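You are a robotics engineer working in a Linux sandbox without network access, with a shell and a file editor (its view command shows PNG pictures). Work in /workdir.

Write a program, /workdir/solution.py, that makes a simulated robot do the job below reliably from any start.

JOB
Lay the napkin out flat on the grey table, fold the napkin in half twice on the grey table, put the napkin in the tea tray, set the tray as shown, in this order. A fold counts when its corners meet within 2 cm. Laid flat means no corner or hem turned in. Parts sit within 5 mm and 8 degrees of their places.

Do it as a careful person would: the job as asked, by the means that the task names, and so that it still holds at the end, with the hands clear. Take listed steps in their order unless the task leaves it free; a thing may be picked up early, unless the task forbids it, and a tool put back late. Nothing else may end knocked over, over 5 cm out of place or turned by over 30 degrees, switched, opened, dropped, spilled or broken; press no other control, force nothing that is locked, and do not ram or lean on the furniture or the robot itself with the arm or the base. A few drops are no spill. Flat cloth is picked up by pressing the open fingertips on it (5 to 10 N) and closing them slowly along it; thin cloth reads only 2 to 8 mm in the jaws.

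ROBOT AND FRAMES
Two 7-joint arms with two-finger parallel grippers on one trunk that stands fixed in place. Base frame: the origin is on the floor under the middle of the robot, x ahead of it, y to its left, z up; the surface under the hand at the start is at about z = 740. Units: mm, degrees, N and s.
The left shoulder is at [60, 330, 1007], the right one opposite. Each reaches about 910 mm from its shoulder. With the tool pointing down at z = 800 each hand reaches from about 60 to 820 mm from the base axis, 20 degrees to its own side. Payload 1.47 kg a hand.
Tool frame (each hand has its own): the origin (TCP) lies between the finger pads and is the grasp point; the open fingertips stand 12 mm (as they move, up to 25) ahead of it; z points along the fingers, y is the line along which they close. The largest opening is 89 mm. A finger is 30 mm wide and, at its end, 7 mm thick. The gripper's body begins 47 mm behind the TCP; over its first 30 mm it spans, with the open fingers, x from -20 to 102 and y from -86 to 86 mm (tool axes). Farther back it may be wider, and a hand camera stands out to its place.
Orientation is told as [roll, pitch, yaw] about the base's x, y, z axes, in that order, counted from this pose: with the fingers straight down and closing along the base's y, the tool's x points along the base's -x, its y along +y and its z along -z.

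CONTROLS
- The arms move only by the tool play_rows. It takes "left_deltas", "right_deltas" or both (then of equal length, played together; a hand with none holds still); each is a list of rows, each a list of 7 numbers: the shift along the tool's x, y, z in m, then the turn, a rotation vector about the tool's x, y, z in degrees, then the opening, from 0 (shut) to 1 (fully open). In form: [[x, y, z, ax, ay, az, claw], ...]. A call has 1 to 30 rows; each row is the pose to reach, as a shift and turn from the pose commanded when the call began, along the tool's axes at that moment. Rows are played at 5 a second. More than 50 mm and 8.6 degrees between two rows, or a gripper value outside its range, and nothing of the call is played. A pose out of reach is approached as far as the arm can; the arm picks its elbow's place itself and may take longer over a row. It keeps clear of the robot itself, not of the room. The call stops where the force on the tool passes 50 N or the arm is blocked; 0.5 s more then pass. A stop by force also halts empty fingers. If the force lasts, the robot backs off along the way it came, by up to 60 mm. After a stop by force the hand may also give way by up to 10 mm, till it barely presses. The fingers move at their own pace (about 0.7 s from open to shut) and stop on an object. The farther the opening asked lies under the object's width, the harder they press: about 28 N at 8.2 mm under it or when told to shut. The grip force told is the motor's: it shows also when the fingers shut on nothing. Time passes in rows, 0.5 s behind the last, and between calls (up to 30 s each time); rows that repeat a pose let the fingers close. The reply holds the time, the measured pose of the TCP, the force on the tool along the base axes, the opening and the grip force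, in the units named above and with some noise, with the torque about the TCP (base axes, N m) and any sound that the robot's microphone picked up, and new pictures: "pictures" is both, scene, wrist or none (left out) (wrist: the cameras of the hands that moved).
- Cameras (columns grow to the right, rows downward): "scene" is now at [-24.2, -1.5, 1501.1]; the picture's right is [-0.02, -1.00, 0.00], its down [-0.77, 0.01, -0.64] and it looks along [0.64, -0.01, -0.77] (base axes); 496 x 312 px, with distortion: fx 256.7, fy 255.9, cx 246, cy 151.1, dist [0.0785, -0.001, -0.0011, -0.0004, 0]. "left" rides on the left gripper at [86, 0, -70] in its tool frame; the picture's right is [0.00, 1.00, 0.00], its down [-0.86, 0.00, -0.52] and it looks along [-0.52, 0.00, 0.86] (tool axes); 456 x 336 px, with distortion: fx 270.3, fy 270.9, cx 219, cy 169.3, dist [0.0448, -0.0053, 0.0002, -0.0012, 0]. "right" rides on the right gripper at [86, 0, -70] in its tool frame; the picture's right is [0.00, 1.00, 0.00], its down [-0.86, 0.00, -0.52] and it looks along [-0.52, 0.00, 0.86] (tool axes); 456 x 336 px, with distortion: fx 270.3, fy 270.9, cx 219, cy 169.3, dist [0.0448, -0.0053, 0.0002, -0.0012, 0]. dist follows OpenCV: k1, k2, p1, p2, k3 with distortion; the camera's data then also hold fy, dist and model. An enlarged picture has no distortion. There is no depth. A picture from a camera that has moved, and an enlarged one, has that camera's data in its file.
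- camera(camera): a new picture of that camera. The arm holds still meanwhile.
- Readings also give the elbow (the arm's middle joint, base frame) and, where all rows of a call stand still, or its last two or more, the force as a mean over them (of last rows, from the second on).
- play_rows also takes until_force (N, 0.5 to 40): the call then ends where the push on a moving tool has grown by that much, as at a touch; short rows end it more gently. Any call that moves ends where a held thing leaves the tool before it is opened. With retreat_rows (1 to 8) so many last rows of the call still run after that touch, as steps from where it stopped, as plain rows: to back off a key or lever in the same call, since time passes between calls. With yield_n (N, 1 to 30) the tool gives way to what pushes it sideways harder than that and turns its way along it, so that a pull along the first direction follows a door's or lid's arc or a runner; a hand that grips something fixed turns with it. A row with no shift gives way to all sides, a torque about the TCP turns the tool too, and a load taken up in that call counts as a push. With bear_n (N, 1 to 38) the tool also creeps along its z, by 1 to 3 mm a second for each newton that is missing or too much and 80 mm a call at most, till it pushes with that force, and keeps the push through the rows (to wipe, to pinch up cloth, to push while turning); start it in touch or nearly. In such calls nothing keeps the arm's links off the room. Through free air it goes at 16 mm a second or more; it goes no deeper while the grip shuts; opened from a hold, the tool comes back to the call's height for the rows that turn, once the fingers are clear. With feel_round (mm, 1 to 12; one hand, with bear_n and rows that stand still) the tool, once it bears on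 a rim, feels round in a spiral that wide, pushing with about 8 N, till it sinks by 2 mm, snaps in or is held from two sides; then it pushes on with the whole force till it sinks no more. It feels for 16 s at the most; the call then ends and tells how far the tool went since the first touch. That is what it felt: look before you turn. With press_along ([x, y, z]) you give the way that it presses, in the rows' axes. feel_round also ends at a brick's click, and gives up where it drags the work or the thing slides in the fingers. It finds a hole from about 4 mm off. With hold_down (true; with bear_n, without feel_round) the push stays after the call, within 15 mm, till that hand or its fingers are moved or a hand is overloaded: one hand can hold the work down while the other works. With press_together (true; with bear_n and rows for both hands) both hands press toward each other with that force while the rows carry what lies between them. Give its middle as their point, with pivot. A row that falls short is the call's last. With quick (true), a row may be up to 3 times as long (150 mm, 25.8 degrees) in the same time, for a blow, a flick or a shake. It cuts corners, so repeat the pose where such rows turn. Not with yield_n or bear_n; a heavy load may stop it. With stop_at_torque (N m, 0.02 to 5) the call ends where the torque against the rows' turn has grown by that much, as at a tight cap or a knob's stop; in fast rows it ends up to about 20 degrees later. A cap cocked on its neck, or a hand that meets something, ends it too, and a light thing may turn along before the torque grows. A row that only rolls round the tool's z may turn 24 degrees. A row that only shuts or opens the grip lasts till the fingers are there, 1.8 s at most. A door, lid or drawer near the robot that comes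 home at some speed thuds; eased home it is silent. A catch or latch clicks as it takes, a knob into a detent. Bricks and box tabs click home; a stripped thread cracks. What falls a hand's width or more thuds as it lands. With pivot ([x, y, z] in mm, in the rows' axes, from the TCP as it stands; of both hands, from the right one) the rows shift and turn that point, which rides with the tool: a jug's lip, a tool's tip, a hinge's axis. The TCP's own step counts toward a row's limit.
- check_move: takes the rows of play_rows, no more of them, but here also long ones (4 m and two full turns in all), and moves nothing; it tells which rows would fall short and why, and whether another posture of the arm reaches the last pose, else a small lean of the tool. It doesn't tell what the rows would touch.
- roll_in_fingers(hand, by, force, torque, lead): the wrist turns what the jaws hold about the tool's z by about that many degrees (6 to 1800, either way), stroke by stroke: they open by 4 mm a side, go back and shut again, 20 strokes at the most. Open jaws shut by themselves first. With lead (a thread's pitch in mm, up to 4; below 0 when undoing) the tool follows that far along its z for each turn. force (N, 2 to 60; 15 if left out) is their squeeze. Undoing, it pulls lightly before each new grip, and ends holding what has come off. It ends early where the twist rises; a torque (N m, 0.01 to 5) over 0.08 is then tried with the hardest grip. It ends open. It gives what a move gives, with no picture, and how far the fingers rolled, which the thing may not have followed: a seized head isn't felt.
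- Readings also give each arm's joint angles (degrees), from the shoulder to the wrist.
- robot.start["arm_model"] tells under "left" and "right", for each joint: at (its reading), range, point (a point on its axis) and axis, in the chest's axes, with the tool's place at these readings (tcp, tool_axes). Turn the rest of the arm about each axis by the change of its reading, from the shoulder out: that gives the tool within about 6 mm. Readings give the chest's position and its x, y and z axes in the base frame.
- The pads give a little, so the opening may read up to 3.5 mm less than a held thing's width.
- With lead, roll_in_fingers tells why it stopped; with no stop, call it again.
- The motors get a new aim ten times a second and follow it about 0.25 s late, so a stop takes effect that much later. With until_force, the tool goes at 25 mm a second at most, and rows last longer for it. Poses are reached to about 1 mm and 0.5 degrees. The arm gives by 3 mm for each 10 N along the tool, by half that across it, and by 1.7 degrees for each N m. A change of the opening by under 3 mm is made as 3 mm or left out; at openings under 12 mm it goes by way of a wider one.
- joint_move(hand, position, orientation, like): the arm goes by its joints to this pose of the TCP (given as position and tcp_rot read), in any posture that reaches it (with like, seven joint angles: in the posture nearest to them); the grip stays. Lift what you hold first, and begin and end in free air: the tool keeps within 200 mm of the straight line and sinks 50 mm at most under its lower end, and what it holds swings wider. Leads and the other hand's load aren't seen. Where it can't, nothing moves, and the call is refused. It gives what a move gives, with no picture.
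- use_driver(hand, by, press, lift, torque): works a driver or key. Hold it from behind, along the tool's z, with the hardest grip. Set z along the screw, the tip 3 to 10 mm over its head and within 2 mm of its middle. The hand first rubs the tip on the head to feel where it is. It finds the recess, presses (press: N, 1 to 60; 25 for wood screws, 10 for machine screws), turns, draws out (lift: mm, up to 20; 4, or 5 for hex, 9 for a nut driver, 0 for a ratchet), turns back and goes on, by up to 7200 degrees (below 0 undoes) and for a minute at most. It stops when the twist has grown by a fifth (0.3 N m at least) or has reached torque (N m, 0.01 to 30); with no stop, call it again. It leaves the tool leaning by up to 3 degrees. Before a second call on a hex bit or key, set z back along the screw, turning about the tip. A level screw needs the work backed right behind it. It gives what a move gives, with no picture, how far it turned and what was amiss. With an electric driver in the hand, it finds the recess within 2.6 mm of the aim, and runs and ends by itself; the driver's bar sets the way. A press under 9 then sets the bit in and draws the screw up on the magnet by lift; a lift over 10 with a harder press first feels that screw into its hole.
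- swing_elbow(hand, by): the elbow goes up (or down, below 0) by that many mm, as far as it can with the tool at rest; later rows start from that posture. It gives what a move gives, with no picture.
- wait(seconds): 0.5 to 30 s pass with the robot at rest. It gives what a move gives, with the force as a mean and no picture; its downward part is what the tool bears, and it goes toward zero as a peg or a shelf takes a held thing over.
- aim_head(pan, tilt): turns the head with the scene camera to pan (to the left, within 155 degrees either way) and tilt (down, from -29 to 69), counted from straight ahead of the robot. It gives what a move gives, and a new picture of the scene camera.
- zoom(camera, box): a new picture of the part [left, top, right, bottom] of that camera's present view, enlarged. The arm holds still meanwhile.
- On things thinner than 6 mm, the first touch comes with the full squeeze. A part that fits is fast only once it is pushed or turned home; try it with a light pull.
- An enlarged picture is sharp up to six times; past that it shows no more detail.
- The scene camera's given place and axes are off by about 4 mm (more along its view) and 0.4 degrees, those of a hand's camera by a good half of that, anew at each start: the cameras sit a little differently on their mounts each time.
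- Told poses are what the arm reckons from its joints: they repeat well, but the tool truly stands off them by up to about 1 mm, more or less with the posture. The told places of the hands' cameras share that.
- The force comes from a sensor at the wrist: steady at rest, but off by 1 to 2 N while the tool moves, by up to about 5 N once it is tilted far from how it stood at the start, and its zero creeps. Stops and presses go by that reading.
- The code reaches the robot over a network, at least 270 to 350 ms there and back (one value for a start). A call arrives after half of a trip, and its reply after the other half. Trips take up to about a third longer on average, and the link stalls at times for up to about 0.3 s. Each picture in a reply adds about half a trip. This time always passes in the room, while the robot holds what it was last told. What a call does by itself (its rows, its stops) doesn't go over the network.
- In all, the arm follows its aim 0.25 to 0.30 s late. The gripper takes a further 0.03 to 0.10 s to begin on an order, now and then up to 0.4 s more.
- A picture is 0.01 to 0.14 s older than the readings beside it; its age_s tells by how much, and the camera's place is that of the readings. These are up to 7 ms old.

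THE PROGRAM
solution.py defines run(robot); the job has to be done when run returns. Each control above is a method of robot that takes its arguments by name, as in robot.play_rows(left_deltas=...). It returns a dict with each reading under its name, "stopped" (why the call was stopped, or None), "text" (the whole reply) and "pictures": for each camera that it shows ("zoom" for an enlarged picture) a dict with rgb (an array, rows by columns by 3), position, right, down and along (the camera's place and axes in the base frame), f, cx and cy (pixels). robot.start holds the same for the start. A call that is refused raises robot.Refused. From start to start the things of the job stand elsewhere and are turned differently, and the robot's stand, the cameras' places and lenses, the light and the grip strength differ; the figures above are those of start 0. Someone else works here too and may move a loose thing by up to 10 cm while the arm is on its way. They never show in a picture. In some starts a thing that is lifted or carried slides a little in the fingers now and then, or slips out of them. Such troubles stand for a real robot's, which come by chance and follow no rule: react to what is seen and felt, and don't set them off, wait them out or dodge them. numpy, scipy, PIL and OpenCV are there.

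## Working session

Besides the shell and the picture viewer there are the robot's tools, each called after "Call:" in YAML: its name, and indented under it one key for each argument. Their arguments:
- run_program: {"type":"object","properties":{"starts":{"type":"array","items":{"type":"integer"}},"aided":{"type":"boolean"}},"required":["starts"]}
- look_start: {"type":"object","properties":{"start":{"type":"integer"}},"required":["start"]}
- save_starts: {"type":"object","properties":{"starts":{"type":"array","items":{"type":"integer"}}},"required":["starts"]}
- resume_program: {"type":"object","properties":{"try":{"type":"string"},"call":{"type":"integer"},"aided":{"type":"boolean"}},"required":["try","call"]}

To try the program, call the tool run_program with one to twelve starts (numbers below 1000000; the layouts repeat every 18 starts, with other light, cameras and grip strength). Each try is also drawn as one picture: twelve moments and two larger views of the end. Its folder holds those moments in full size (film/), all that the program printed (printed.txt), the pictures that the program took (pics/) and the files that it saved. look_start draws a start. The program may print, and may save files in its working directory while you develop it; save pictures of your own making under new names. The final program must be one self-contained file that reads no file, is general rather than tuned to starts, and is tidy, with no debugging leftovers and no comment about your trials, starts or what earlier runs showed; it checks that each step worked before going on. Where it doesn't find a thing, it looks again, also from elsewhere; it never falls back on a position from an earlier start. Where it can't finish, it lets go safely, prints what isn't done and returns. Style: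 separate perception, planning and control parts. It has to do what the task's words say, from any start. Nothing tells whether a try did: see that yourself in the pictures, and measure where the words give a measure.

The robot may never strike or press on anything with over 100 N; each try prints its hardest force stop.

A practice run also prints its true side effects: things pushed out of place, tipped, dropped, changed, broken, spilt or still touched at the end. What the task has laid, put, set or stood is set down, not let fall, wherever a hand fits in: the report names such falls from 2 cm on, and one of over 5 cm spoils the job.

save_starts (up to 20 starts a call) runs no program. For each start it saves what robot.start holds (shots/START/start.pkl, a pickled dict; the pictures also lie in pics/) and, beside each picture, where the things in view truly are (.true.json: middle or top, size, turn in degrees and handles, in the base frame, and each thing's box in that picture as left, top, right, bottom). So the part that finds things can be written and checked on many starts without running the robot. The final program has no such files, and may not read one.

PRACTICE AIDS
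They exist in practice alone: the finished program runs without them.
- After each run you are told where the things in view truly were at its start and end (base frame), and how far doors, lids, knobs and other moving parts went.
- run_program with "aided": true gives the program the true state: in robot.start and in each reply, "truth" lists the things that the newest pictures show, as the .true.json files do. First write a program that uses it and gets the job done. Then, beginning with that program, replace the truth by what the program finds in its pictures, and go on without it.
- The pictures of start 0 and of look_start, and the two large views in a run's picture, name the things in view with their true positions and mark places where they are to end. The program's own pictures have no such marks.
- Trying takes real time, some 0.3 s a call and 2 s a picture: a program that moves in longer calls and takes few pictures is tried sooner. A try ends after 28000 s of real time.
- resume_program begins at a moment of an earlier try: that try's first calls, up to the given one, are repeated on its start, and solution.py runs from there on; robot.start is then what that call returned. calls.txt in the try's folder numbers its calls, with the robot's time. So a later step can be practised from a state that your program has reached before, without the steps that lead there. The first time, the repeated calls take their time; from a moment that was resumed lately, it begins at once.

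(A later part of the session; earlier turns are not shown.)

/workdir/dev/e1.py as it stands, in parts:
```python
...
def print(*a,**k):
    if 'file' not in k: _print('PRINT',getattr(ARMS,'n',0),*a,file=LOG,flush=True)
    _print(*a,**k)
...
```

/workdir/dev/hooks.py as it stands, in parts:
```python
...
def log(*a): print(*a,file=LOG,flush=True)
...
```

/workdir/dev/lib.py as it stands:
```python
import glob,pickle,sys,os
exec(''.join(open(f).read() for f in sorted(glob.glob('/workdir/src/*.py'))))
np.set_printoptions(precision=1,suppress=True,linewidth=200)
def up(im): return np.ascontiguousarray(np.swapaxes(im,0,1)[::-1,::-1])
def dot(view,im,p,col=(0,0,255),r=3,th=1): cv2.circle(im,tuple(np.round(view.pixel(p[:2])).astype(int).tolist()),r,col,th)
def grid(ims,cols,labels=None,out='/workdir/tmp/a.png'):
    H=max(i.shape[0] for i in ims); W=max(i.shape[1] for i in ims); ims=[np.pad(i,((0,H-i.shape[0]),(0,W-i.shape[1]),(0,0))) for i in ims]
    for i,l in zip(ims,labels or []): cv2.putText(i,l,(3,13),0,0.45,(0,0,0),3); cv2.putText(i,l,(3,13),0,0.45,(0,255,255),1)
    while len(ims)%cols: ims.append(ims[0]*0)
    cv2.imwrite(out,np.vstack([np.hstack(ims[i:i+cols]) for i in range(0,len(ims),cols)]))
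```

Call:
run_program:
  starts: [254,255,256,257,258,259,260,261,262,263,264,265]
  aided: true

```text
start 254: the program ran to its end; ended at 713 s after 300 calls; force stops 0; side effects: none; picture: runs/073_start254/film.png
truly, at the start (base frame, mm): napkin middle [491.0, 306.0, 759.0], its own corners [[437.0, 329.0, 741.0], [508.0, 400.0, 746.0], [609.0, 294.0, 745.0], [447.0, 232.0, 743.0]], 34% lying open; grey table top [650.0, -185.0, 740.0], turned 90.0 degrees; tea tray top [599.0, -429.0, 745.0], turned -93.0 degrees; tea tray middle [602.0, -379.0, 749.0], turned -93.0 degrees; red saucer middle [407.0, -182.0, 755.0], turned -28.0 degrees; green tea beaker middle [392.0, -368.0, 774.0], turned -90.0 degrees; red saucer middle [392.0, -296.0, 756.0], turned -90.0 degrees; green tea beaker middle [401.0, -592.0, 765.0], turned -126.0 degrees; copper tea caddy middle [392.0, -504.0, 779.0], turned -90.0 degrees
truly, at the end (base frame, mm): napkin middle [578.0, 32.0, 742.0], its own corners [[659.0, 87.0, 743.0], [656.0, -69.0, 741.0], [668.0, 101.0, 741.0], [669.0, 111.0, 741.0]], 35% lying open; grey table top [650.0, -185.0, 740.0], turned 90.0 degrees; tea tray top [599.0, -429.0, 745.0], turned -93.0 degrees; tea tray middle [602.0, -379.0, 749.0], turned -93.0 degrees; red saucer middle [407.0, -182.0, 755.0], turned -28.0 degrees; green tea beaker middle [392.0, -368.0, 774.0], turned -90.0 degrees; red saucer middle [392.0, -296.0, 756.0], turned -90.0 degrees; green tea beaker middle [401.0, -592.0, 765.0], turned -126.0 degrees; copper tea caddy middle [392.0, -504.0, 779.0], turned -90.0 degrees; cup board middle [392.0, -360.0, 744.0], turned -90.0 degrees
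Trying again: the second fold is not true.
Trying again: the napkin does not come flat.
Not done: the napkin is not folded and stowed, and the tray is not set, because the napkin does not come flat.

start 255: the program ran to its end; ended at 554 s after 262 calls; force stops 0; side effects: none; picture: runs/073_start255/film.png
truly, at the start (base frame, mm): napkin middle [423.0, 373.0, 759.0], its own corners [[384.0, 388.0, 741.0], [456.0, 447.0, 746.0], [547.0, 358.0, 755.0], [359.0, 281.0, 741.0]], 33% lying open; grey table top [600.0, -85.0, 740.0], turned 90.0 degrees; tea tray top [528.0, -315.0, 745.0], turned -90.0 degrees; tea tray middle [528.0, -265.0, 749.0], turned -90.0 degrees; red saucer middle [530.0, -32.0, 747.0], turned -64.0 degrees; green tea beaker middle [342.0, -268.0, 774.0], turned -90.0 degrees; red saucer middle [342.0, -196.0, 756.0], turned -90.0 degrees; green tea beaker middle [360.0, -370.0, 774.0], turned 72.0 degrees; copper tea caddy middle [386.0, -475.0, 770.0], turned 126.0 degrees; cup board middle [342.0, -260.0, 744.0], turned -90.0 degrees; tea tray leaflet middle [793.0, 39.0, 873.0], turned -94.0 degrees
truly, at the end (base frame, mm): napkin middle [531.0, -300.0, 748.0], its own corners [[602.0, -369.0, 747.0], [599.0, -363.0, 746.0], [609.0, -364.0, 747.0], [602.0, -369.0, 748.0]], 27% lying open; grey table top [600.0, -85.0, 740.0], turned 90.0 degrees; tea tray top [529.0, -312.0, 745.0], turned -90.0 degrees; tea tray middle [528.0, -262.0, 749.0], turned -90.0 degrees; red saucer middle [588.0, -95.0, 761.0], turned -65.0 degrees; green tea beaker middle [342.0, -268.0, 774.0], turned -90.0 degrees; red saucer middle [342.0, -196.0, 756.0], turned -90.0 degrees; green tea beaker middle [360.0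, -370.0, 774.0], turned 72.0 degrees; copper tea caddy middle [386.0, -475.0, 770.0], turned 126.0 degrees; cup board middle [342.0, -260.0, 744.0], turned -90.0 degrees
Trying again: injected.
Trying again: the saucer is not in the fingers.
Trying again: the saucer is not in the fingers.
Trying again: the saucer is not in the fingers.
Trying again: the saucer is not in the fingers.
Trying again: the saucer is not in the fingers.
Trying again: the saucer is not in the fingers.
Trying again: the saucer is not in the fingers.
Not done: the tray is not fully set, because the saucer is not in the fingers.

start 256: the program ran to its end; ended at 727 s after 344 calls; force stops 0; side effects: none; picture: runs/073_start256/film.png
truly, at the start (base frame, mm): napkin middle [588.0, 355.0, 759.0], its own corners [[508.0, 356.0, 741.0], [582.0, 435.0, 751.0], [721.0, 398.0, 741.0], [540.0, 274.0, 742.0]], 32% lying open; grey table top [700.0, -85.0, 740.0], turned 90.0 degrees; tea tray top [625.0, -358.0, 745.0], turned -88.0 degrees; tea tray middle [624.0, -308.0, 749.0], turned -88.0 degrees; red saucer middle [458.0, -86.0, 756.0], turned -73.0 degrees; green tea beaker middle [442.0, -268.0, 774.0], turned -90.0 degrees; red saucer middle [442.0, -196.0, 756.0], turned -90.0 degrees; green tea beaker middle [442.0, -336.0, 774.0], turned -90.0 degrees; copper tea caddy middle [442.0, -404.0, 779.0], turned -90.0 degrees; cup board middle [442.0, -260.0, 744.0], turned -90.0 degrees
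truly, at the end (base frame, mm): napkin middle [626.0, -345.0, 747.0], its own corners [[693.0, -420.0, 747.0], [693.0, -415.0, 746.0], [692.0, -417.0, 748.0], [690.0, -422.0, 747.0]], 26% lying open; grey table top [700.0, -85.0, 740.0], turned 90.0 degrees; tea tray top [625.0, -358.0, 745.0], turned -88.0 degrees; tea tray middle [624.0, -308.0, 749.0], turned -88.0 degrees; red saucer middle [546.0, -203.0, 752.0], turned -133.0 degrees; green tea beaker middle [692.0, -197.0, 779.0], turned -153.0 degrees; red saucer middle [692.0, -197.0, 752.0], turned 154.0 degrees; green tea beaker middle [546.0, -202.0, 779.0], turned -21.0 degrees; copper tea caddy middle [620.0, -200.0, 775.0], turned 46.0 degrees; cup board middle [437.0, -260.0, 744.0], turned -88.0 degrees
Trying again: injected.
Trying again: injected.
Trying again: injected.
Done: the napkin lies folded in the tray, and the tray is set.

start 257: the program ran to its end; ended at 730 s after 342 calls; force stops 0; side effects: none; picture: runs/073_start257/film.png
truly, at the start (base frame, mm): napkin middle [630.0, 164.0, 759.0], its own corners [[588.0, 214.0, 750.0], [688.0, 228.0, 746.0], [744.0, 110.0, 741.0], [573.0, 102.0, 743.0]], 33% lying open; grey table top [750.0, -235.0, 740.0], turned 90.0 degrees; tea tray top [684.0, -476.0, 745.0], turned -91.0 degrees; tea tray middle [684.0, -426.0, 749.0], turned -91.0 degrees; red saucer middle [502.0, -143.0, 747.0], turned -31.0 degrees; green tea beaker middle [492.0, -418.0, 774.0], turned -90.0 degrees; red saucer middle [492.0, -346.0, 756.0], turned -90.0 degrees; green tea beaker middle [503.0, -503.0, 774.0], turned -147.0 degrees; copper tea caddy middle [510.0, -636.0, 770.0], turned 136.0 degrees; cup board middle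 [492.0, -410.0, 744.0], turned -90.0 degrees
truly, at the end (base frame, mm): napkin middle [691.0, -464.0, 747.0], its own corners [[763.0, -534.0, 749.0], [764.0, -522.0, 746.0], [769.0, -526.0, 750.0], [765.0, -533.0, 750.0]], 27% lying open; grey table top [750.0, -235.0, 740.0], turned 90.0 degrees; tea tray top [684.0, -476.0, 745.0], turned -91.0 degrees; tea tray middle [684.0, -426.0, 749.0], turned -91.0 degrees; red saucer middle [614.0, -317.0, 752.0], turned -57.0 degrees; green tea beaker middle [762.0, -319.0, 779.0], turned -50.0 degrees; green tea beaker middle [615.0, -316.0, 779.0], turned 131.0 degrees; copper tea caddy middle [687.0, -318.0, 775.0], turned 167.0 degrees; cup board middle [492.0, -410.0, 744.0], turned -90.0 degrees
Trying again: injected.
Trying again: injected.
Trying again: injected.
Done: the napkin lies folded in the tray, and the tray is set.

start 258: the program ran to its end; ended at 822 s after 375 calls; force stops 0; side effects: none; picture: runs/073_start258/film.png
truly, at the start (base frame, mm): napkin middle [536.0, 261.0, 757.0], its own corners [[479.0, 323.0, 750.0], [558.0, 343.0, 752.0], [664.0, 244.0, 741.0], [463.0, 182.0, 741.0]], 34% lying open; grey table top [650.0, -185.0, 740.0], turned 90.0 degrees; tea tray top [582.0, -462.0, 745.0], turned -85.0 degrees; tea tray middle [578.0, -412.0, 749.0], turned -85.0 degrees; red saucer middle [392.0, -220.0, 756.0], turned -90.0 degrees; green tea beaker middle [392.0, -368.0, 774.0], turned -90.0 degrees; red saucer middle [392.0, -296.0, 756.0], turned -90.0 degrees; green tea beaker middle [392.0, -436.0, 774.0], turned -90.0 degrees; copper tea caddy middle [395.0, -589.0, 770.0], turned 39.0 degrees; cup board middle [392.0, -360.0, 744.0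], turned -90.0 degrees
truly, at the end (base frame, mm): napkin middle [582.0, -453.0, 747.0], its own corners [[657.0, -520.0, 747.0], [659.0, -508.0, 746.0], [659.0, -515.0, 748.0], [657.0, -521.0, 748.0]], 27% lying open; grey table top [650.0, -185.0, 740.0], turned 90.0 degrees; tea tray top [582.0, -462.0, 745.0], turned -85.0 degrees; tea tray middle [578.0, -412.0, 749.0], turned -85.0 degrees; red saucer middle [495.0, -312.0, 752.0], turned -166.0 degrees; green tea beaker middle [496.0, -313.0, 779.0], turned 169.0 degrees; red saucer middle [640.0, -299.0, 752.0], turned -171.0 degrees; green tea beaker middle [640.0, -300.0, 779.0], turned -68.0 degrees; copper tea caddy middle [570.0, -305.0, 775.0], turned -132.0 degrees; cup board middle [393.0, -360.0, 744.0], turned -90.0 degrees
Trying again: injected.
Trying again: injected.
Trying again: injected.
Done: the napkin lies folded in the tray, and the tray is set.

start 259: the program ran to its end; ended at 773 s after 358 calls; force stops 0; side effects: none; picture: runs/073_start259/film.png
truly, at the start (base frame, mm): napkin middle [511.0, 256.0, 761.0], its own corners [[458.0, 283.0, 741.0], [546.0, 337.0, 746.0], [605.0, 231.0, 767.0], [462.0, 174.0, 742.0]], 33% lying open; grey table top [650.0, -235.0, 740.0], turned 90.0 degrees; tea tray top [607.0, -469.0, 745.0], turned -90.0 degrees; tea tray middle [607.0, -419.0, 749.0], turned -90.0 degrees; red saucer middle [392.0, -270.0, 756.0], turned -90.0 degrees; green tea beaker middle [415.0, -419.0, 774.0], turned -19.0 degrees; red saucer middle [392.0, -346.0, 756.0], turned -90.0 degrees; green tea beaker middle [417.0, -639.0, 765.0], turned -41.0 degrees; copper tea caddy middle [469.0, -495.0, 771.0], turned 71.0 degrees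; cup board middle [392.0, -410.0, 744.0], turned -90.0 degrees
truly, at the end (base frame, mm): napkin middle [604.0, -456.0, 747.0], its own corners [[674.0, -527.0, 747.0], [674.0, -522.0, 746.0], [676.0, -522.0, 752.0], [677.0, -527.0, 753.0]], 27% lying open; grey table top [650.0, -235.0, 740.0], turned 90.0 degrees; tea tray top [607.0, -469.0, 745.0], turned -90.0 degrees; tea tray middle [607.0, -419.0, 749.0], turned -90.0 degrees; red saucer middle [535.0, -311.0, 752.0], turned 180.0 degrees; green tea beaker middle [682.0, -311.0, 779.0], turned -5.0 degrees; red saucer middle [682.0, -311.0, 752.0], turned -81.0 degrees; green tea beaker middle [535.0, -311.0, 779.0], turned 39.0 degrees; copper tea caddy middle [607.0, -312.0, 775.0], turned 38.0 degrees; cup board middle [392.0, -410.0, 744.0], turned -90.0 degrees
Trying again: injected.
Trying again: injected.
Trying again: injected.
Done: the napkin lies folded in the tray, and the tray is set.

start 260: the program ran to its end; ended at 956 s after 458 calls; force stops 0; side effects: none; picture: runs/073_start260/film.png
truly, at the start (base frame, mm): napkin middle [606.0, 389.0, 758.0], its own corners [[557.0, 414.0, 741.0], [623.0, 482.0, 755.0], [736.0, 383.0, 741.0], [553.0, 331.0, 741.0]], 33% lying open; grey table top [800.0, -85.0, 740.0], turned 90.0 degrees; tea tray top [740.0, -330.0, 745.0], turned -95.0 degrees; tea tray middle [744.0, -280.0, 749.0], turned -95.0 degrees; red saucer middle [606.0, -27.0, 747.0], turned 66.0 degrees; green tea beaker middle [542.0, -281.0, 774.0], turned -89.0 degrees; red saucer middle [542.0, -209.0, 756.0], turned -89.0 degrees; green tea beaker middle [543.0, -349.0, 774.0], turned -89.0 degrees; copper tea caddy middle [557.0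, -503.0, 762.0], turned -177.0 degrees; cup board middle [542.0, -273.0, 744.0], turned -89.0 degrees
truly, at the end (base frame, mm): napkin middle [745.0, -325.0, 747.0], its own corners [[817.0, -396.0, 746.0], [818.0, -388.0, 746.0], [821.0, -390.0, 750.0], [817.0, -395.0, 747.0]], 27% lying open; grey table top [800.0, -85.0, 740.0], turned 90.0 degrees; tea tray top [742.0, -330.0, 745.0], turned -95.0 degrees; tea tray middle [746.0, -280.0, 749.0], turned -95.0 degrees; green tea beaker middle [829.0, -179.0, 779.0], turned -160.0 degrees; red saucer middle [683.0, -166.0, 752.0], turned -112.0 degrees; green tea beaker middle [682.0, -165.0, 779.0], turned -71.0 degrees; copper tea caddy middle [757.0, -173.0, 775.0], turned -143.0 degrees; cup board middle [543.0, -273.0, 744.0], turned -90.0 degrees
truly, parts that move: green mailer left front ear turns from 90 (shut) to 0 (open) degrees: -0 at the start, -0 to -0 on the way, -0 at the end
Trying again: injected.
Trying again: a finger met something beside the saucer.
Trying again: injected.
Trying again: injected.
Done: the napkin lies folded in the tray, and the tray is set.

start 261: the program ran to its end; ended at 736 s after 346 calls; force stops 0; side effects: none; picture: runs/073_start261/film.png
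truly, at the start (base frame, mm): napkin middle [492.0, 276.0, 756.0], its own corners [[419.0, 277.0, 741.0], [498.0, 358.0, 748.0], [640.0, 265.0, 741.0], [499.0, 182.0, 743.0]], 33% lying open; grey table top [600.0, -185.0, 740.0], turned 90.0 degrees; tea tray top [536.0, -421.0, 745.0], turned -93.0 degrees; tea tray middle [538.0, -371.0, 749.0], turned -93.0 degrees; red saucer middle [341.0, -187.0, 756.0], turned -21.0 degrees; green tea beaker middle [342.0, -368.0, 774.0], turned -90.0 degrees; red saucer middle [342.0, -296.0, 756.0], turned -90.0 degrees; green tea beaker middle [342.0, -436.0, 774.0], turned -90.0 degrees; copper tea caddy middle [391.0, -586.0, 770.0], turned 116.0 degrees; cup board middle [342.0, -360.0, 744.0], turned -90.0 degrees
truly, at the end (base frame, mm): napkin middle [536.0, -415.0, 747.0], its own corners [[604.0, -490.0, 747.0], [600.0, -484.0, 746.0], [607.0, -485.0, 748.0], [598.0, -489.0, 748.0]], 27% lying open; grey table top [600.0, -185.0, 740.0], turned 90.0 degrees; tea tray top [536.0, -420.0, 745.0], turned -93.0 degrees; tea tray middle [538.0, -371.0, 749.0], turned -93.0 degrees; red saucer middle [470.0, -258.0, 752.0], turned -102.0 degrees; green tea beaker middle [617.0, -264.0, 779.0], turned -17.0 degrees; red saucer middle [616.0, -266.0, 752.0], turned 127.0 degrees; green tea beaker middle [469.0, -257.0, 779.0], turned -63.0 degrees; copper tea caddy middle [543.0, -263.0, 775.0], turned 150.0 degrees; cup board middle [342.0, -360.0, 744.0], turned -90.0 degrees
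Trying again: injected.
Trying again: what was held has slipped out.
Trying again: injected.
Trying again: injected.
Done: the napkin lies folded in the tray, and the tray is set.

start 262: the program ran to its end; ended at 931 s after 463 calls; force stops 0; side effects: none; picture: runs/073_start262/film.png
truly, at the start (base frame, mm): napkin middle [531.0, 195.0, 758.0], its own corners [[509.0, 224.0, 741.0], [587.0, 261.0, 759.0], [638.0, 106.0, 741.0], [457.0, 156.0, 742.0]], 34% lying open; grey table top [650.0, -235.0, 740.0], turned 90.0 degrees; tea tray top [604.0, -490.0, 745.0], turned -90.0 degrees; tea tray middle [605.0, -440.0, 749.0], turned -90.0 degrees; red saucer middle [407.0, -214.0, 752.0], turned 100.0 degrees; green tea beaker middle [392.0, -418.0, 774.0], turned -90.0 degrees; red saucer middle [392.0, -346.0, 756.0], turned -90.0 degrees; green tea beaker middle [415.0, -486.0, 774.0], turned -94.0 degrees; copper tea caddy middle [430.0, -632.0, 770.0], turned -152.0 degrees; tea tray leaflet middle [849.0, -95.0, 873.0], turned -90.0 degrees; cup board middle [392.0, -410.0, 744.0], turned -90.0 degrees
truly, at the end (base frame, mm): napkin middle [600.0, -472.0, 747.0], its own corners [[669.0, -544.0, 747.0], [668.0, -540.0, 746.0], [672.0, -539.0, 756.0], [668.0, -543.0, 756.0]], 27% lying open; grey table top [650.0, -235.0, 740.0], turned 90.0 degrees; tea tray top [604.0, -490.0, 745.0], turned -90.0 degrees; tea tray middle [605.0, -440.0, 749.0], turned -90.0 degrees; red saucer middle [533.0, -329.0, 752.0], turned 150.0 degrees; green tea beaker middle [677.0, -332.0, 779.0], turned -44.0 degrees; red saucer middle [678.0, -332.0, 752.0], turned 13.0 degrees; green tea beaker middle [529.0, -328.0, 784.0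], turned -150.0 degrees; copper tea caddy middle [606.0, -333.0, 775.0], turned -153.0 degrees; cup board middle [389.0, -410.0, 744.0], turned -89.0 degrees
Trying again: what was held has slipped out.
Trying again: injected.
Trying again: injected.
Trying again: injected.
Trying again: what was held has slipped out.
Trying again: what was held has slipped out.
Trying again: what was held has slipped out.
Done: the napkin lies folded in the tray, and the tray is set.

start 263: the program ran to its end; ended at 797 s after 377 calls; force stops 0; side effects: none; picture: runs/073_start263/film.png
truly, at the start (base frame, mm): napkin middle [587.0, 320.0, 757.0], its own corners [[526.0, 352.0, 740.0], [611.0, 405.0, 748.0], [722.0, 299.0, 741.0], [541.0, 239.0, 743.0]], 35% lying open; grey table top [700.0, -135.0, 740.0], turned 90.0 degrees; tea tray top [645.0, -408.0, 745.0], turned -95.0 degrees; tea tray middle [649.0, -358.0, 749.0], turned -95.0 degrees; red saucer middle [524.0, -80.0, 747.0], turned 177.0 degrees; green tea beaker middle [442.0, -318.0, 774.0], turned -90.0 degrees; red saucer middle [442.0, -246.0, 756.0], turned -90.0 degrees; green tea beaker middle [442.0, -386.0, 774.0], turned -90.0 degrees; copper tea caddy middle [442.0, -454.0, 779.0], turned -90.0 degrees; cup board middle [442.0, -310.0, 744.0], turned -90.0 degrees
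truly, at the end (base frame, mm): napkin middle [642.0, -402.0, 747.0], its own corners [[708.0, -478.0, 748.0], [707.0, -474.0, 746.0], [711.0, -472.0, 749.0], [709.0, -478.0, 749.0]], 27% lying open; grey table top [700.0, -135.0, 740.0], turned 90.0 degrees; tea tray top [645.0, -408.0, 745.0], turned -95.0 degrees; tea tray middle [649.0, -358.0, 749.0], turned -95.0 degrees; red saucer middle [731.0, -258.0, 752.0], turned 143.0 degrees; green tea beaker middle [732.0, -259.0, 779.0], turned 84.0 degrees; red saucer middle [584.0, -245.0, 752.0], turned -139.0 degrees; green tea beaker middle [583.0, -246.0, 779.0], turned -36.0 degrees; copper tea caddy middle [659.0, -251.0, 775.0], turned 9.0 degrees; cup board middle [442.0, -310.0, 744.0], turned -90.0 degrees
Trying again: injected.
Trying again: injected.
Trying again: injected.
Done: the napkin lies folded in the tray, and the tray is set.

start 264: the program ran to its end; ended at 859 s after 408 calls; force stops 0; side effects: none; picture: runs/073_start264/film.png
truly, at the start (base frame, mm): napkin middle [532.0, 286.0, 757.0], its own corners [[462.0, 284.0, 740.0], [543.0, 385.0, 763.0], [670.0, 322.0, 741.0], [496.0, 222.0, 741.0]], 34% lying open; grey table top [700.0, -135.0, 740.0], turned 90.0 degrees; tea tray top [653.0, -389.0, 745.0], turned -87.0 degrees; tea tray middle [651.0, -339.0, 749.0], turned -87.0 degrees; red saucer middle [459.0, -116.0, 752.0], turned 26.0 degrees; green tea beaker middle [442.0, -318.0, 774.0], turned -90.0 degrees; red saucer middle [442.0, -246.0, 756.0], turned -90.0 degrees; green tea beaker middle [461.0, -404.0, 774.0], turned 64.0 degrees; copper tea caddy middle [471.0, -537.0, 762.0], turned -178.0 degrees; cup board middle [442.0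, -310.0, 744.0], turned -90.0 degrees
truly, at the end (base frame, mm): napkin middle [646.0, -374.0, 748.0], its own corners [[721.0, -443.0, 747.0], [718.0, -435.0, 746.0], [724.0, -436.0, 749.0], [716.0, -443.0, 750.0]], 27% lying open; grey table top [700.0, -135.0, 740.0], turned 90.0 degrees; tea tray top [652.0, -389.0, 745.0], turned -87.0 degrees; tea tray middle [650.0, -339.0, 749.0], turned -87.0 degrees; red saucer middle [572.0, -235.0, 752.0], turned 6.0 degrees; green tea beaker middle [571.0, -234.0, 779.0], turned 57.0 degrees; red saucer middle [717.0, -228.0, 752.0], turned 154.0 degrees; green tea beaker middle [716.0, -227.0, 779.0], turned 78.0 degrees; copper tea caddy middle [645.0, -230.0, 775.0], turned -135.0 degrees; cup board middle [439.0, -310.0, 744.0], turned -89.0 degrees
Trying again: injected.
Trying again: the saucer is not in the fingers.
Trying again: the beaker is not where it was seen.
Trying again: injected.
Trying again: the beaker is not where it was seen.
Trying again: injected.
Done: the napkin lies folded in the tray, and the tray is set.

start 265: the program ran to its end; ended at 883 s after 410 calls; force stops 0; side effects: none; picture: runs/073_start265/film.png
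truly, at the start (base frame, mm): napkin middle [653.0, 408.0, 758.0], its own corners [[547.0, 418.0, 741.0], [652.0, 494.0, 745.0], [792.0, 414.0, 741.0], [610.0, 330.0, 741.0]], 35% lying open; grey table top [750.0, -35.0, 740.0], turned 90.0 degrees; tea tray top [678.0, -306.0, 745.0], turned -97.0 degrees; tea tray middle [684.0, -256.0, 749.0], turned -97.0 degrees; red saucer middle [492.0, -70.0, 756.0], turned -90.0 degrees; green tea beaker middle [492.0, -218.0, 774.0], turned -90.0 degrees; red saucer middle [492.0, -146.0, 756.0], turned -90.0 degrees; green tea beaker middle [499.0, -433.0, 765.0], turned -7.0 degrees; copper tea caddy middle [501.0, -327.0, 779.0], turned 18.0 degrees; cup board middle [492.0, -210.0, 744.0], turned -90.0 degrees
truly, at the end (base frame, mm): napkin middle [678.0, -294.0, 747.0], its own corners [[740.0, -372.0, 747.0], [740.0, -368.0, 746.0], [743.0, -366.0, 752.0], [741.0, -370.0, 753.0]], 26% lying open; grey table top [750.0, -35.0, 740.0], turned 90.0 degrees; tea tray top [678.0, -306.0, 745.0], turned -97.0 degrees; tea tray middle [684.0, -256.0, 749.0], turned -97.0 degrees; red saucer middle [626.0, -139.0, 752.0], turned -142.0 degrees; green tea beaker middle [769.0, -158.0, 779.0], turned -82.0 degrees; green tea beaker middle [627.0, -139.0, 779.0], turned 21.0 degrees; copper tea caddy middle [698.0, -150.0, 775.0], turned -69.0 degrees; cup board middle [493.0, -210.0, 744.0], turned -90.0 degrees
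truly, parts that move: green mailer front wall turns from 90 (shut) to 0 (open) degrees: -0 at the start, -0 to -0 on the way, -0 at the end; green mailer left front ear turns from 90 (shut) to 0 (open) degrees: -0 at the start, -0 to -0 on the way, -0 at the end
Trying again: injected.
Trying again: injected.
Trying again: injected.
Done: the napkin lies folded in the tray, and the tray is set.
```

```bash
cd /workdir && grep -E "^look|^sheet|^scoop|^GAPS|^PRINT|^FLAT|^ASYM" runs/073_start254/log.txt | cut -c1-170 | awk '/GAPS1/{f=1} f' | head -16; ls runs/073_start254/look_* | xargs -n1 basename | tr '\n' ' ' | cut -c1-400; echo; grep -E "^STATE|^locate|^pick|^PRINT" runs/073_start262/log.txt | tail -9 | cut -c1-200;  grep -E "^STATE|^locate|^pick|^PRINT" runs/073_start255/log.txt | tail -4 | cut -c1-200
```

```text
GAPS1 [6.8 3.6] [[-3, -1, 6], [2, -3, 0]]
look n 93 t 209.5 [[335, 441, -12], [337, 432, -25], [327, 150, 1], [329, 147, 1]] 0.5 750.0 w 88.9 88.9
sheet [403.9 287.4] [146.6 287. ] -1.8 4.0 3.0 True 2
look n 99 t 221.1 [[333, 440, -19], [336, 431, -28], [328, 155, 1], [331, 152, 1]] 0.48 748.0 w 88.9 88.9
sheet [404.6 286.7] [146.7 275.3] -1.6 6.0 2.7 True 2
scoop True n 103 t 232.6 [[338, 444, -7], [336, 432, -27], [328, 155, 1], [331, 152, 1]] 0.49 751.0 w 1.8 88.9
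look n 108 t 246.0 [[330, 162, 3], [292, 318, -2], [327, 148, 1], [329, 144, 1]] 0.34 764.0 w 88.9 88.9
sheet [381.8 253.9] [193.9 225.2] -1.1 64.2 42.4 True 2
GAPS2 [160.6   4.5] [[3, 14, 2], [2, -4, 0]]
look n 119 t 263.0 [[330, 162, 3], [292, 318, -2], [327, 148, 1], [329, 144, 1]] 0.34 764.0 w 88.5 88.5
sheet [381.8 253.6] [194.  224.6] -1.2 64.3 41.7 True 2
PRINT 119 Trying again: the second fold is not true.
look n 126 t 286.1 [[532, 97, 3], [624, -23, 1], [533, 113, 1], [530, 116, 1]] 0.35 758.0 w 88.5 88.5
sheet [520.4  -3.2] [191.3 216.5] 19.9 55.9 39.9 True 0
look n 132 t 301.7 [[644, 401, 3], [736, 282, 1], [645, 417, 1], [642, 420, 1]] 0.35 757.0 w 88.9 88.5
sheet [632.2 301.5] [191.6 217.6] 20.1 56.1 39.8 True 0
look_005.pkl look_011.pkl look_019.pkl look_025.pkl look_032.pkl look_040.pkl look_048.pkl look_056.pkl look_062.pkl look_068.pkl look_070.pkl look_072.pkl look_074.pkl look_087.pkl look_093.pkl look_099.pkl look_108.pkl look_119.pkl look_126.pkl look_132.pkl look_138.pkl look_144.pkl look_150.pkl look_156.pkl look_162.pkl look_168.pkl look_174.pkl look_180.pkl look_186.pkl look_192.pkl look_198.p

locate n 420 t 856.6 beaker [ 676.1 -332. ] 0 w 88.8
locate n 424 t 862.9 beaker [ 527.4 -328.4] 0 w 88.8
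locate n 432 t 874.1 caddy [548.8 -12.8 769.3] 2 w 88.8
pick n 435 t 883.5 caddy 31.4 w 43.2
locate n 445 t 899.2 caddy [ 604.2 -332.5  777.2] 1 w 88.8
locate n 449 t 906.1 beaker [ 676.1 -332.3] 0 w 88.8
locate n 453 t 912.1 beaker [ 527.4 -328.2] 0 w 88.8
locate n 459 t 921.0 caddy [ 604.2 -332.4  776.9] 1 w 88.8
PRINT 461 Done: the napkin lies folded in the tray, and the tray is set.
PRINT 244 Trying again: the saucer is not in the fingers.
STATE 247 [('s', [585, -94, 760], 35), ('b', [342, -268, 774], 0), ('s', [342, -196, 756], 0), ('b', [360, -370, 774], 0), ('c', [386, -475, 770], 0)]
locate n 255 t 531.8 saucer [585.5 -93.6] 0 w 88.8
PRINT 259 Not done: the tray is not fully set, because the saucer is not in the fingers.
```

```bash
cd /workdir && cat > tmp/t.py <<'E'
exec(open('/workdir/dev/lib.py').read())
ims=[];labs=[]
for f in ['073_start254/look_087','073_start254/look_099','073_start254/look_108','073_start255/pic_255','073_start262/pic_453','073_start262/pic_449']:
    p=pickle.load(open(f'runs/{f}.pkl','rb')); ims.append(np.ascontiguousarray(p['pic']['rgb'][...,::-1])); labs.append(f[9:])
grid(ims,3,labs)
E
python3 tmp/t.py; grep -E "^STATE|^locate|^pick|^PRINT|^DROP" runs/073_start262/log.txt | awk '/beaker/{f=1} f' | cut -c1-190 | tail -32 | head -24; grep -E "^look|^sheet|^GAPS|^ASYM" runs/073_start254/log.txt | cut -c1-170 | grep -B4 GAPS1
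```

```text
locate n 334 t 710.4 beaker [ 527.5 -328.4] 0 w 88.8
locate n 342 t 723.5 caddy [538.8  41.1 768.8] 2 w 88.8
pick n 345 t 734.3 caddy 30.8 w 43.6
PRINT 347 Trying again: what was held has slipped out.
STATE 350 [('s', [533, -329, 752], 180), ('b', [677, -332, 779], 0), ('s', [678, -332, 752], 0), ('b', [529, -328, 784], 0), ('c', [540, 42, 770], 0)]
locate n 354 t 747.6 beaker [ 527.4 -328.3] 0 w 88.8
locate n 356 t 750.1 beaker [ 676. -332.] 0 w 88.8
locate n 360 t 756.4 beaker [ 675.8 -332.1] 0 w 88.8
locate n 364 t 763.0 beaker [ 527.4 -328.3] 0 w 88.8
locate n 372 t 774.6 caddy [537.6  41.7 769.1] 2 w 88.8
pick n 375 t 783.9 caddy 31.2 w 43.6
PRINT 377 Trying again: what was held has slipped out.
STATE 380 [('s', [533, -329, 752], 180), ('b', [677, -332, 779], 0), ('s', [678, -332, 752], 0), ('b', [529, -328, 784], 0), ('c', [542, 40, 770], 0)]
locate n 384 t 797.3 beaker [ 527.3 -328.2] 0 w 88.8
locate n 386 t 799.8 beaker [ 675.9 -332.2] 0 w 88.8
locate n 390 t 806.2 beaker [ 676.2 -332.4] 0 w 88.8
locate n 394 t 812.1 beaker [ 527.4 -328.2] 0 w 88.8
locate n 402 t 823.3 caddy [539.9  39.1 768.5] 2 w 88.8
pick n 405 t 834.0 caddy 30.8 w 43.6
PRINT 407 Trying again: what was held has slipped out.
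STATE 410 [('s', [533, -329, 752], 180), ('b', [677, -332, 779], 0), ('s', [678, -332, 752], 0), ('b', [529, -328, 784], 0), ('c', [551, -12, 770], 0)]
locate n 414 t 847.5 beaker [ 527.4 -328.5] 0 w 88.8
locate n 416 t 850.1 beaker [ 676.2 -332.2] 0 w 88.8
locate n 420 t 856.6 beaker [ 676.1 -332. ] 0 w 88.8
sheet [470.1  65.7] [296.2 285.4] -0.8 6.2 3.2 True 2
ASYM 80 true [-4.  2.] seen [9, -1] w 2.4 2.1
look n 87 t 195.0 [[363, 220, 7], [366, 221, 1], [363, -74, 1], [365, -77, 1]] 0.5 756.0 w 88.9 88.9
sheet [433.6  70.4] [147.9 292.1] -0.7 5.9 2.9 True 2
GAPS1 [6.8 3.6] [[-3, -1, 6], [2, -3, 0]]
```

View /workdir/tmp/a.png

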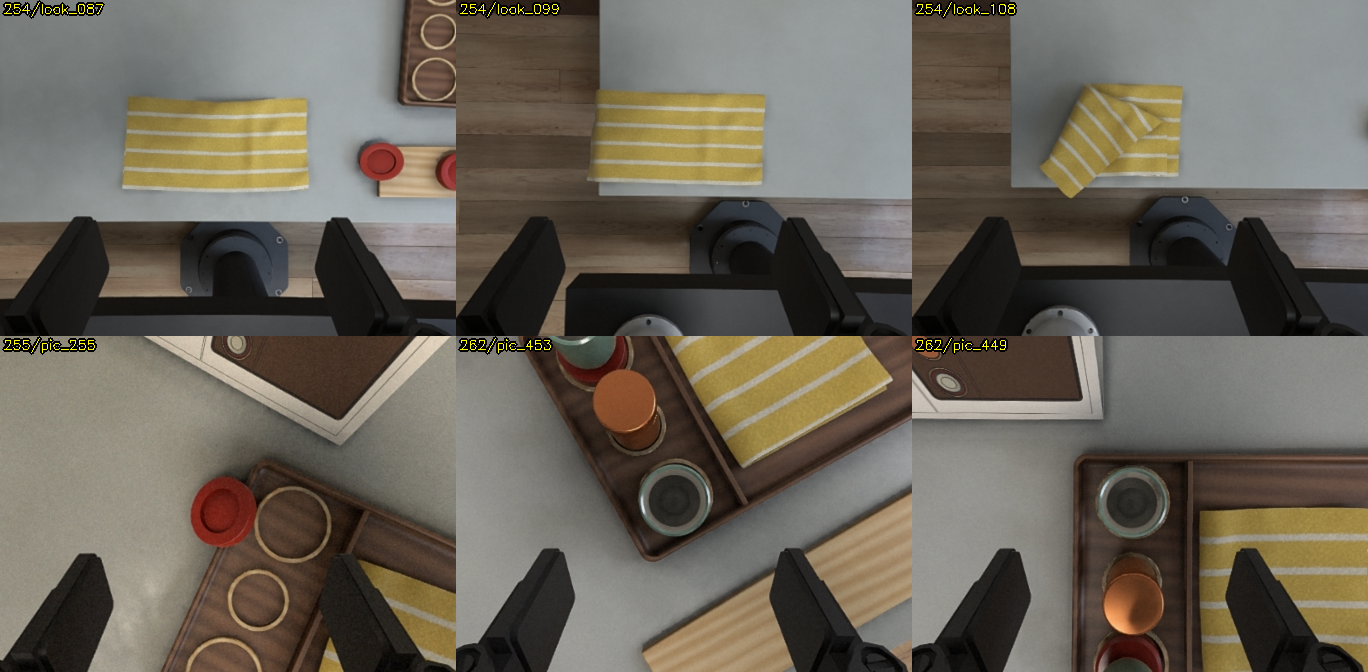

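```bash
cd /workdir && cat > tmp/t.py <<'E'
import glob,re,numpy as np
for d in sorted(glob.glob('runs/0[5-7]*_start*')):
    try: L=open(d+'/log.txt').read().split('\n')
    except: continue
    seen=False
    for i,l in enumerate(L):
        if l.startswith('GAPS1'): seen=True
        if l.startswith('GAPS2'): seen=False
        if seen and l.startswith('scoop'):
            prev=[x for x in L[:i] if x.startswith('look')][-1]
            g=lambda s:np.array(eval(re.search(r'\[\[.*?\]\]',s).group()))
            try: A,B=g(prev),g(l)
            except: continue
            o=np.argsort(-A[:,1])[:2]; nxt=[x for x in L[i:] if x.startswith('GAPS2')]
            print(d[5:8],d.split('start')[1],l.split()[1][0],'z',A[o,2],B[o,2],'w',l.split()[-2],nxt[0].split()[1].strip('[') if nxt else '',end=' | ')
E
python3 tmp/t.py | sed 's/  */ /g; s/\[ /[/g' | cut -c1-4200; python3 - <<'E'
import pickle
p=pickle.load(open('/workdir/runs/073_start254/look_099.pkl','rb'))
print([t for t in p['truth'] if t['name']=='napkin'])
E
grep -n "" runs/073_start254/calls.txt | sed -n '99,108p' | cut -c1-80 | tr '\n' ' '
```

```text
051 162 T z [0 -5] [6 1] w 2.4 4.5 | 051 163 T z [-3 -1] [1 1] w 2.4 9.9 | 051 164 T z [-3 3] [-1 7] w 2.7 9.0 | 051 165 T z [3 -6] [10 2] w 2.6 7.1 | 051 166 T z [-4 -1] [2 5] w 2.4 6.2 | 051 167 T z [13 -3] [17 1] w 2.5 11.6 | 051 170 T z [-11 -8] [1 6] w 2.4 9.6 | 051 172 T z [-10 5] [5 12] w 2.4 26.2 | 051 175 T z [-9 -12] [2 -3] w 2.4 7.3 | 051 177 T z [-12 -4] [-2 6] w 2.7 16.4 | 051 178 T z [-7 -3] [0 3] w 2.4 10.3 | 051 179 T z [-7 -4] [0 1] w 2.3 8.8 | 057 180 T z [-6 -6] [4 0] w 2.4 8.1 | 057 181 T z [-6 -5] [3 1] w 2.0 6.2 | 057 183 T z [5 -3] [10 0] w 2.5 9.9 | 057 185 T z [3 -7] [15 0] w 2.4 9.3 | 057 187 T z [-3 0] [-2 4] w 2.9 10.2 | 057 188 T z [-4 -5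] [3 -2] w 1.9 17.5 | 057 189 T z [-7 -6] [4 1] w 2.0 7.2 | 057 190 T z [-1 -9] [14 1] w 1.9 14.5 | 057 191 T z [-5 1] [0 6] w 2.8 7.1 | 057 193 T z [-4 -5] [1 -2] w 2.5 11.4 | 057 195 T z [-4 -2] [1 11] w 2.8 17.9 | 057 197 T z [-12 -10] [5 2] w 2.8 8.3 | 073 254 T z [-19 -28] [-7 -27] w 1.8 160.6 | 073 255 T z [-5 -8] [7 -2] w 2.3 7.7 | 073 256 T z [-14 -23] [3 -7] w 2.4 7.5 | 073 257 T z [0 -8] [10 0] w 2.5 8.6 | 073 258 T z [6 -5] [15 1] w 2.4 5.7 | 073 259 T z [-5 -2] [-3 2] w 2.8 6.2 | 073 260 T z [-8 -7] [2 -2] w 2.3 11.2 | 073 261 T z [-5 -4] [3 -1] w 2.1 10.8 | 073 262 T z [-6 -4] [0 7] w 2.8 9.4 | 073 263 T z [-5 1] [0 7] w 2.2 6.5 | 073 264 T z [-4 -4] [2 1] w 2.6 6.8 | 073 265 T z [-7 -3] [0 3] w 2.3 9.7 | 
[{'name': 'napkin', 'centre': [401.0, 298.0, 739.0], 'corners': [[333.0, 440.0, 721.0], [331.0, 152.0, 741.0], [475.0, 148.0, 741.0], [479.0, 427.0, 712.0]], 'top_z': 748.0, 'own_corners': [[333.0, 440.0, 721.0], [336.0, 431.0, 712.0], [328.0, 155.0, 741.0], [331.0, 152.0, 741.0]], 'lies_open': 0.48}]
99:99 221.4 s camera 100:100 225.5 s joint_move 101:101 226.9 s play_rows 102:102 229.4 s play_rows 103:103 232.6 s play_rows 104:104 237.7 s play_rows 105:105 240.7 s play_rows 106:106 244.6 s joint_move 107:107 246.0 s play_rows 108:108 246.3 s camera 
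```

```bash
cd /workdir && cat > tmp/t.py <<'E'
import glob,re,numpy as np
CY=[-35,-185,-185,-85,-85,-235,-185,-235,-85,-185,-235,-135,-135,-35,-185,-85,-185,-135]
g=lambda s:np.array(eval(re.search(r'\[\[.*?\]\]',s).group()))
sz=lambda s:[float(v) for v in re.findall(r'-?\d+\.?\d*',s)]
for d in sorted(glob.glob('runs/05[7]*_start*')+glob.glob('runs/073*_start*')):
    L=open(d+'/log.txt').read().split('\n'); k=int(d.split('start')[1]); edge=CY[k%18]+600
    i0=[i for i,l in enumerate(L) if l.startswith('GAPS1')]
    if not i0: continue
    i0=i0[-1]; i1=[i for i,l in enumerate(L) if l.startswith('scoop') and i>i0]
    if not i1: continue
    length=sz(L[i0-1])[3]; out=[]
    for i in range(i0,i1[0]):
        if L[i].startswith('look'):
            A=g(L[i]); o=np.argsort(-A[:,1]); s=sz(L[i+1])
            out.append(f"out {A[o[:2],1]-edge} z {A[o[:2],2]} on {edge-A[o[2:],1]} seen {s[3]-length:.0f}")
    print(k,length,' | '.join(out[-2:]))
E
python3 tmp/t.py | sed 's/  */ /g; s/\[ /[/g'; grep -h ^FLAT runs/073*/log.txt | cut -c1-40 | tr '\n' ' '
```

```text
180 300.0 out [24 19] z [-6 -6] on [271 275] seen -12
181 297.6 out [21 17] z [-6 -5] on [273 277] seen -3
183 293.2 out [21 15] z [5 -3] on [276 279] seen -0
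185 299.1 out [24 18] z [3 -7] on [273 275] seen -7
187 298.9 out [22 18] z [-3 0] on [273 278] seen -0
188 295.8 out [19 19] z [-4 -5] on [269 275] seen -2
189 298.0 out [21 17] z [-7 -6] on [274 277] seen -4
190 291.0 out [25 17] z [7 -3] on [268 277] seen 2 | out [29 20] z [-1 -9] on [263 272] seen -4
191 297.2 out [21 18] z [-5 1] on [274 278] seen -2
193 294.0 out [20 20] z [-4 -5] on [274 276] seen -2
195 291.9 out [22 20] z [-4 -2] on [263 274] seen -3
197 295.1 out [23 18] z [-12 -10] on [270 273] seen -9
254 292.1 out [26 17] z [-12 -25] on [265 268] seen -5 | out [25 16] z [-19 -28] on [260 263] seen -17
255 295.1 out [26 18] z [-5 -8] on [270 275] seen -3
256 291.2 out [20 16] z [-14 -23] on [267 271] seen -9
257 297.4 out [25 18] z [0 -8] on [273 274] seen -6
258 297.7 out [20 20] z [6 -5] on [276 278] seen -3
259 298.3 out [22 18] z [-5 -2] on [273 278] seen -3
260 297.6 out [22 19] z [-8 -7] on [270 277] seen -3
261 304.1 out [21 16] z [-5 -4] on [275 280] seen -0
262 292.0 out [22 19] z [-6 -4] on [272 274] seen -1
263 300.8 out [21 20] z [-5 1] on [273 277] seen -4
264 292.3 out [18 13] z [-4 -4] on [276 281] seen -1
265 297.6 out [22 20] z [-7 -3] on [272 277] seen -4
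FLAT 68 [292. 290. 292. 289.] [6. 1. 1.  FLAT 198 [156. 168.   8.  23.] [3. 1. 1. FLAT 287 [156. 170.  10.  26.] [3. 1. 1. FLAT 52 [293. 295. 292. 292.] [6. 1. 1.  FLAT 67 [292. 294. 294. 289.] [1. 1. 1.  FLAT 68 [288. 294. 294. 294.] [11.  1.   FLAT 83 [290. 295. 294. 294.] [9. 1. 1.  FLAT 77 [289. 291. 292. 295.] [1. 1. 1.  FLAT 152 [295. 297. 293. 291.] [ 1.  1.  FLAT 71 [291. 296. 290. 295.] [1. 1. 1.  FLAT 70 [291. 292. 293. 288.] [1. 1. 1.  FLAT 81 [292. 294. 294. 294.] [4. 1. 1.  FLAT 66 [292. 295. 292. 293.] [1. 1. 1.  FLAT 90 [289. 290. 296. 295.] [1. 1. 1.  
```

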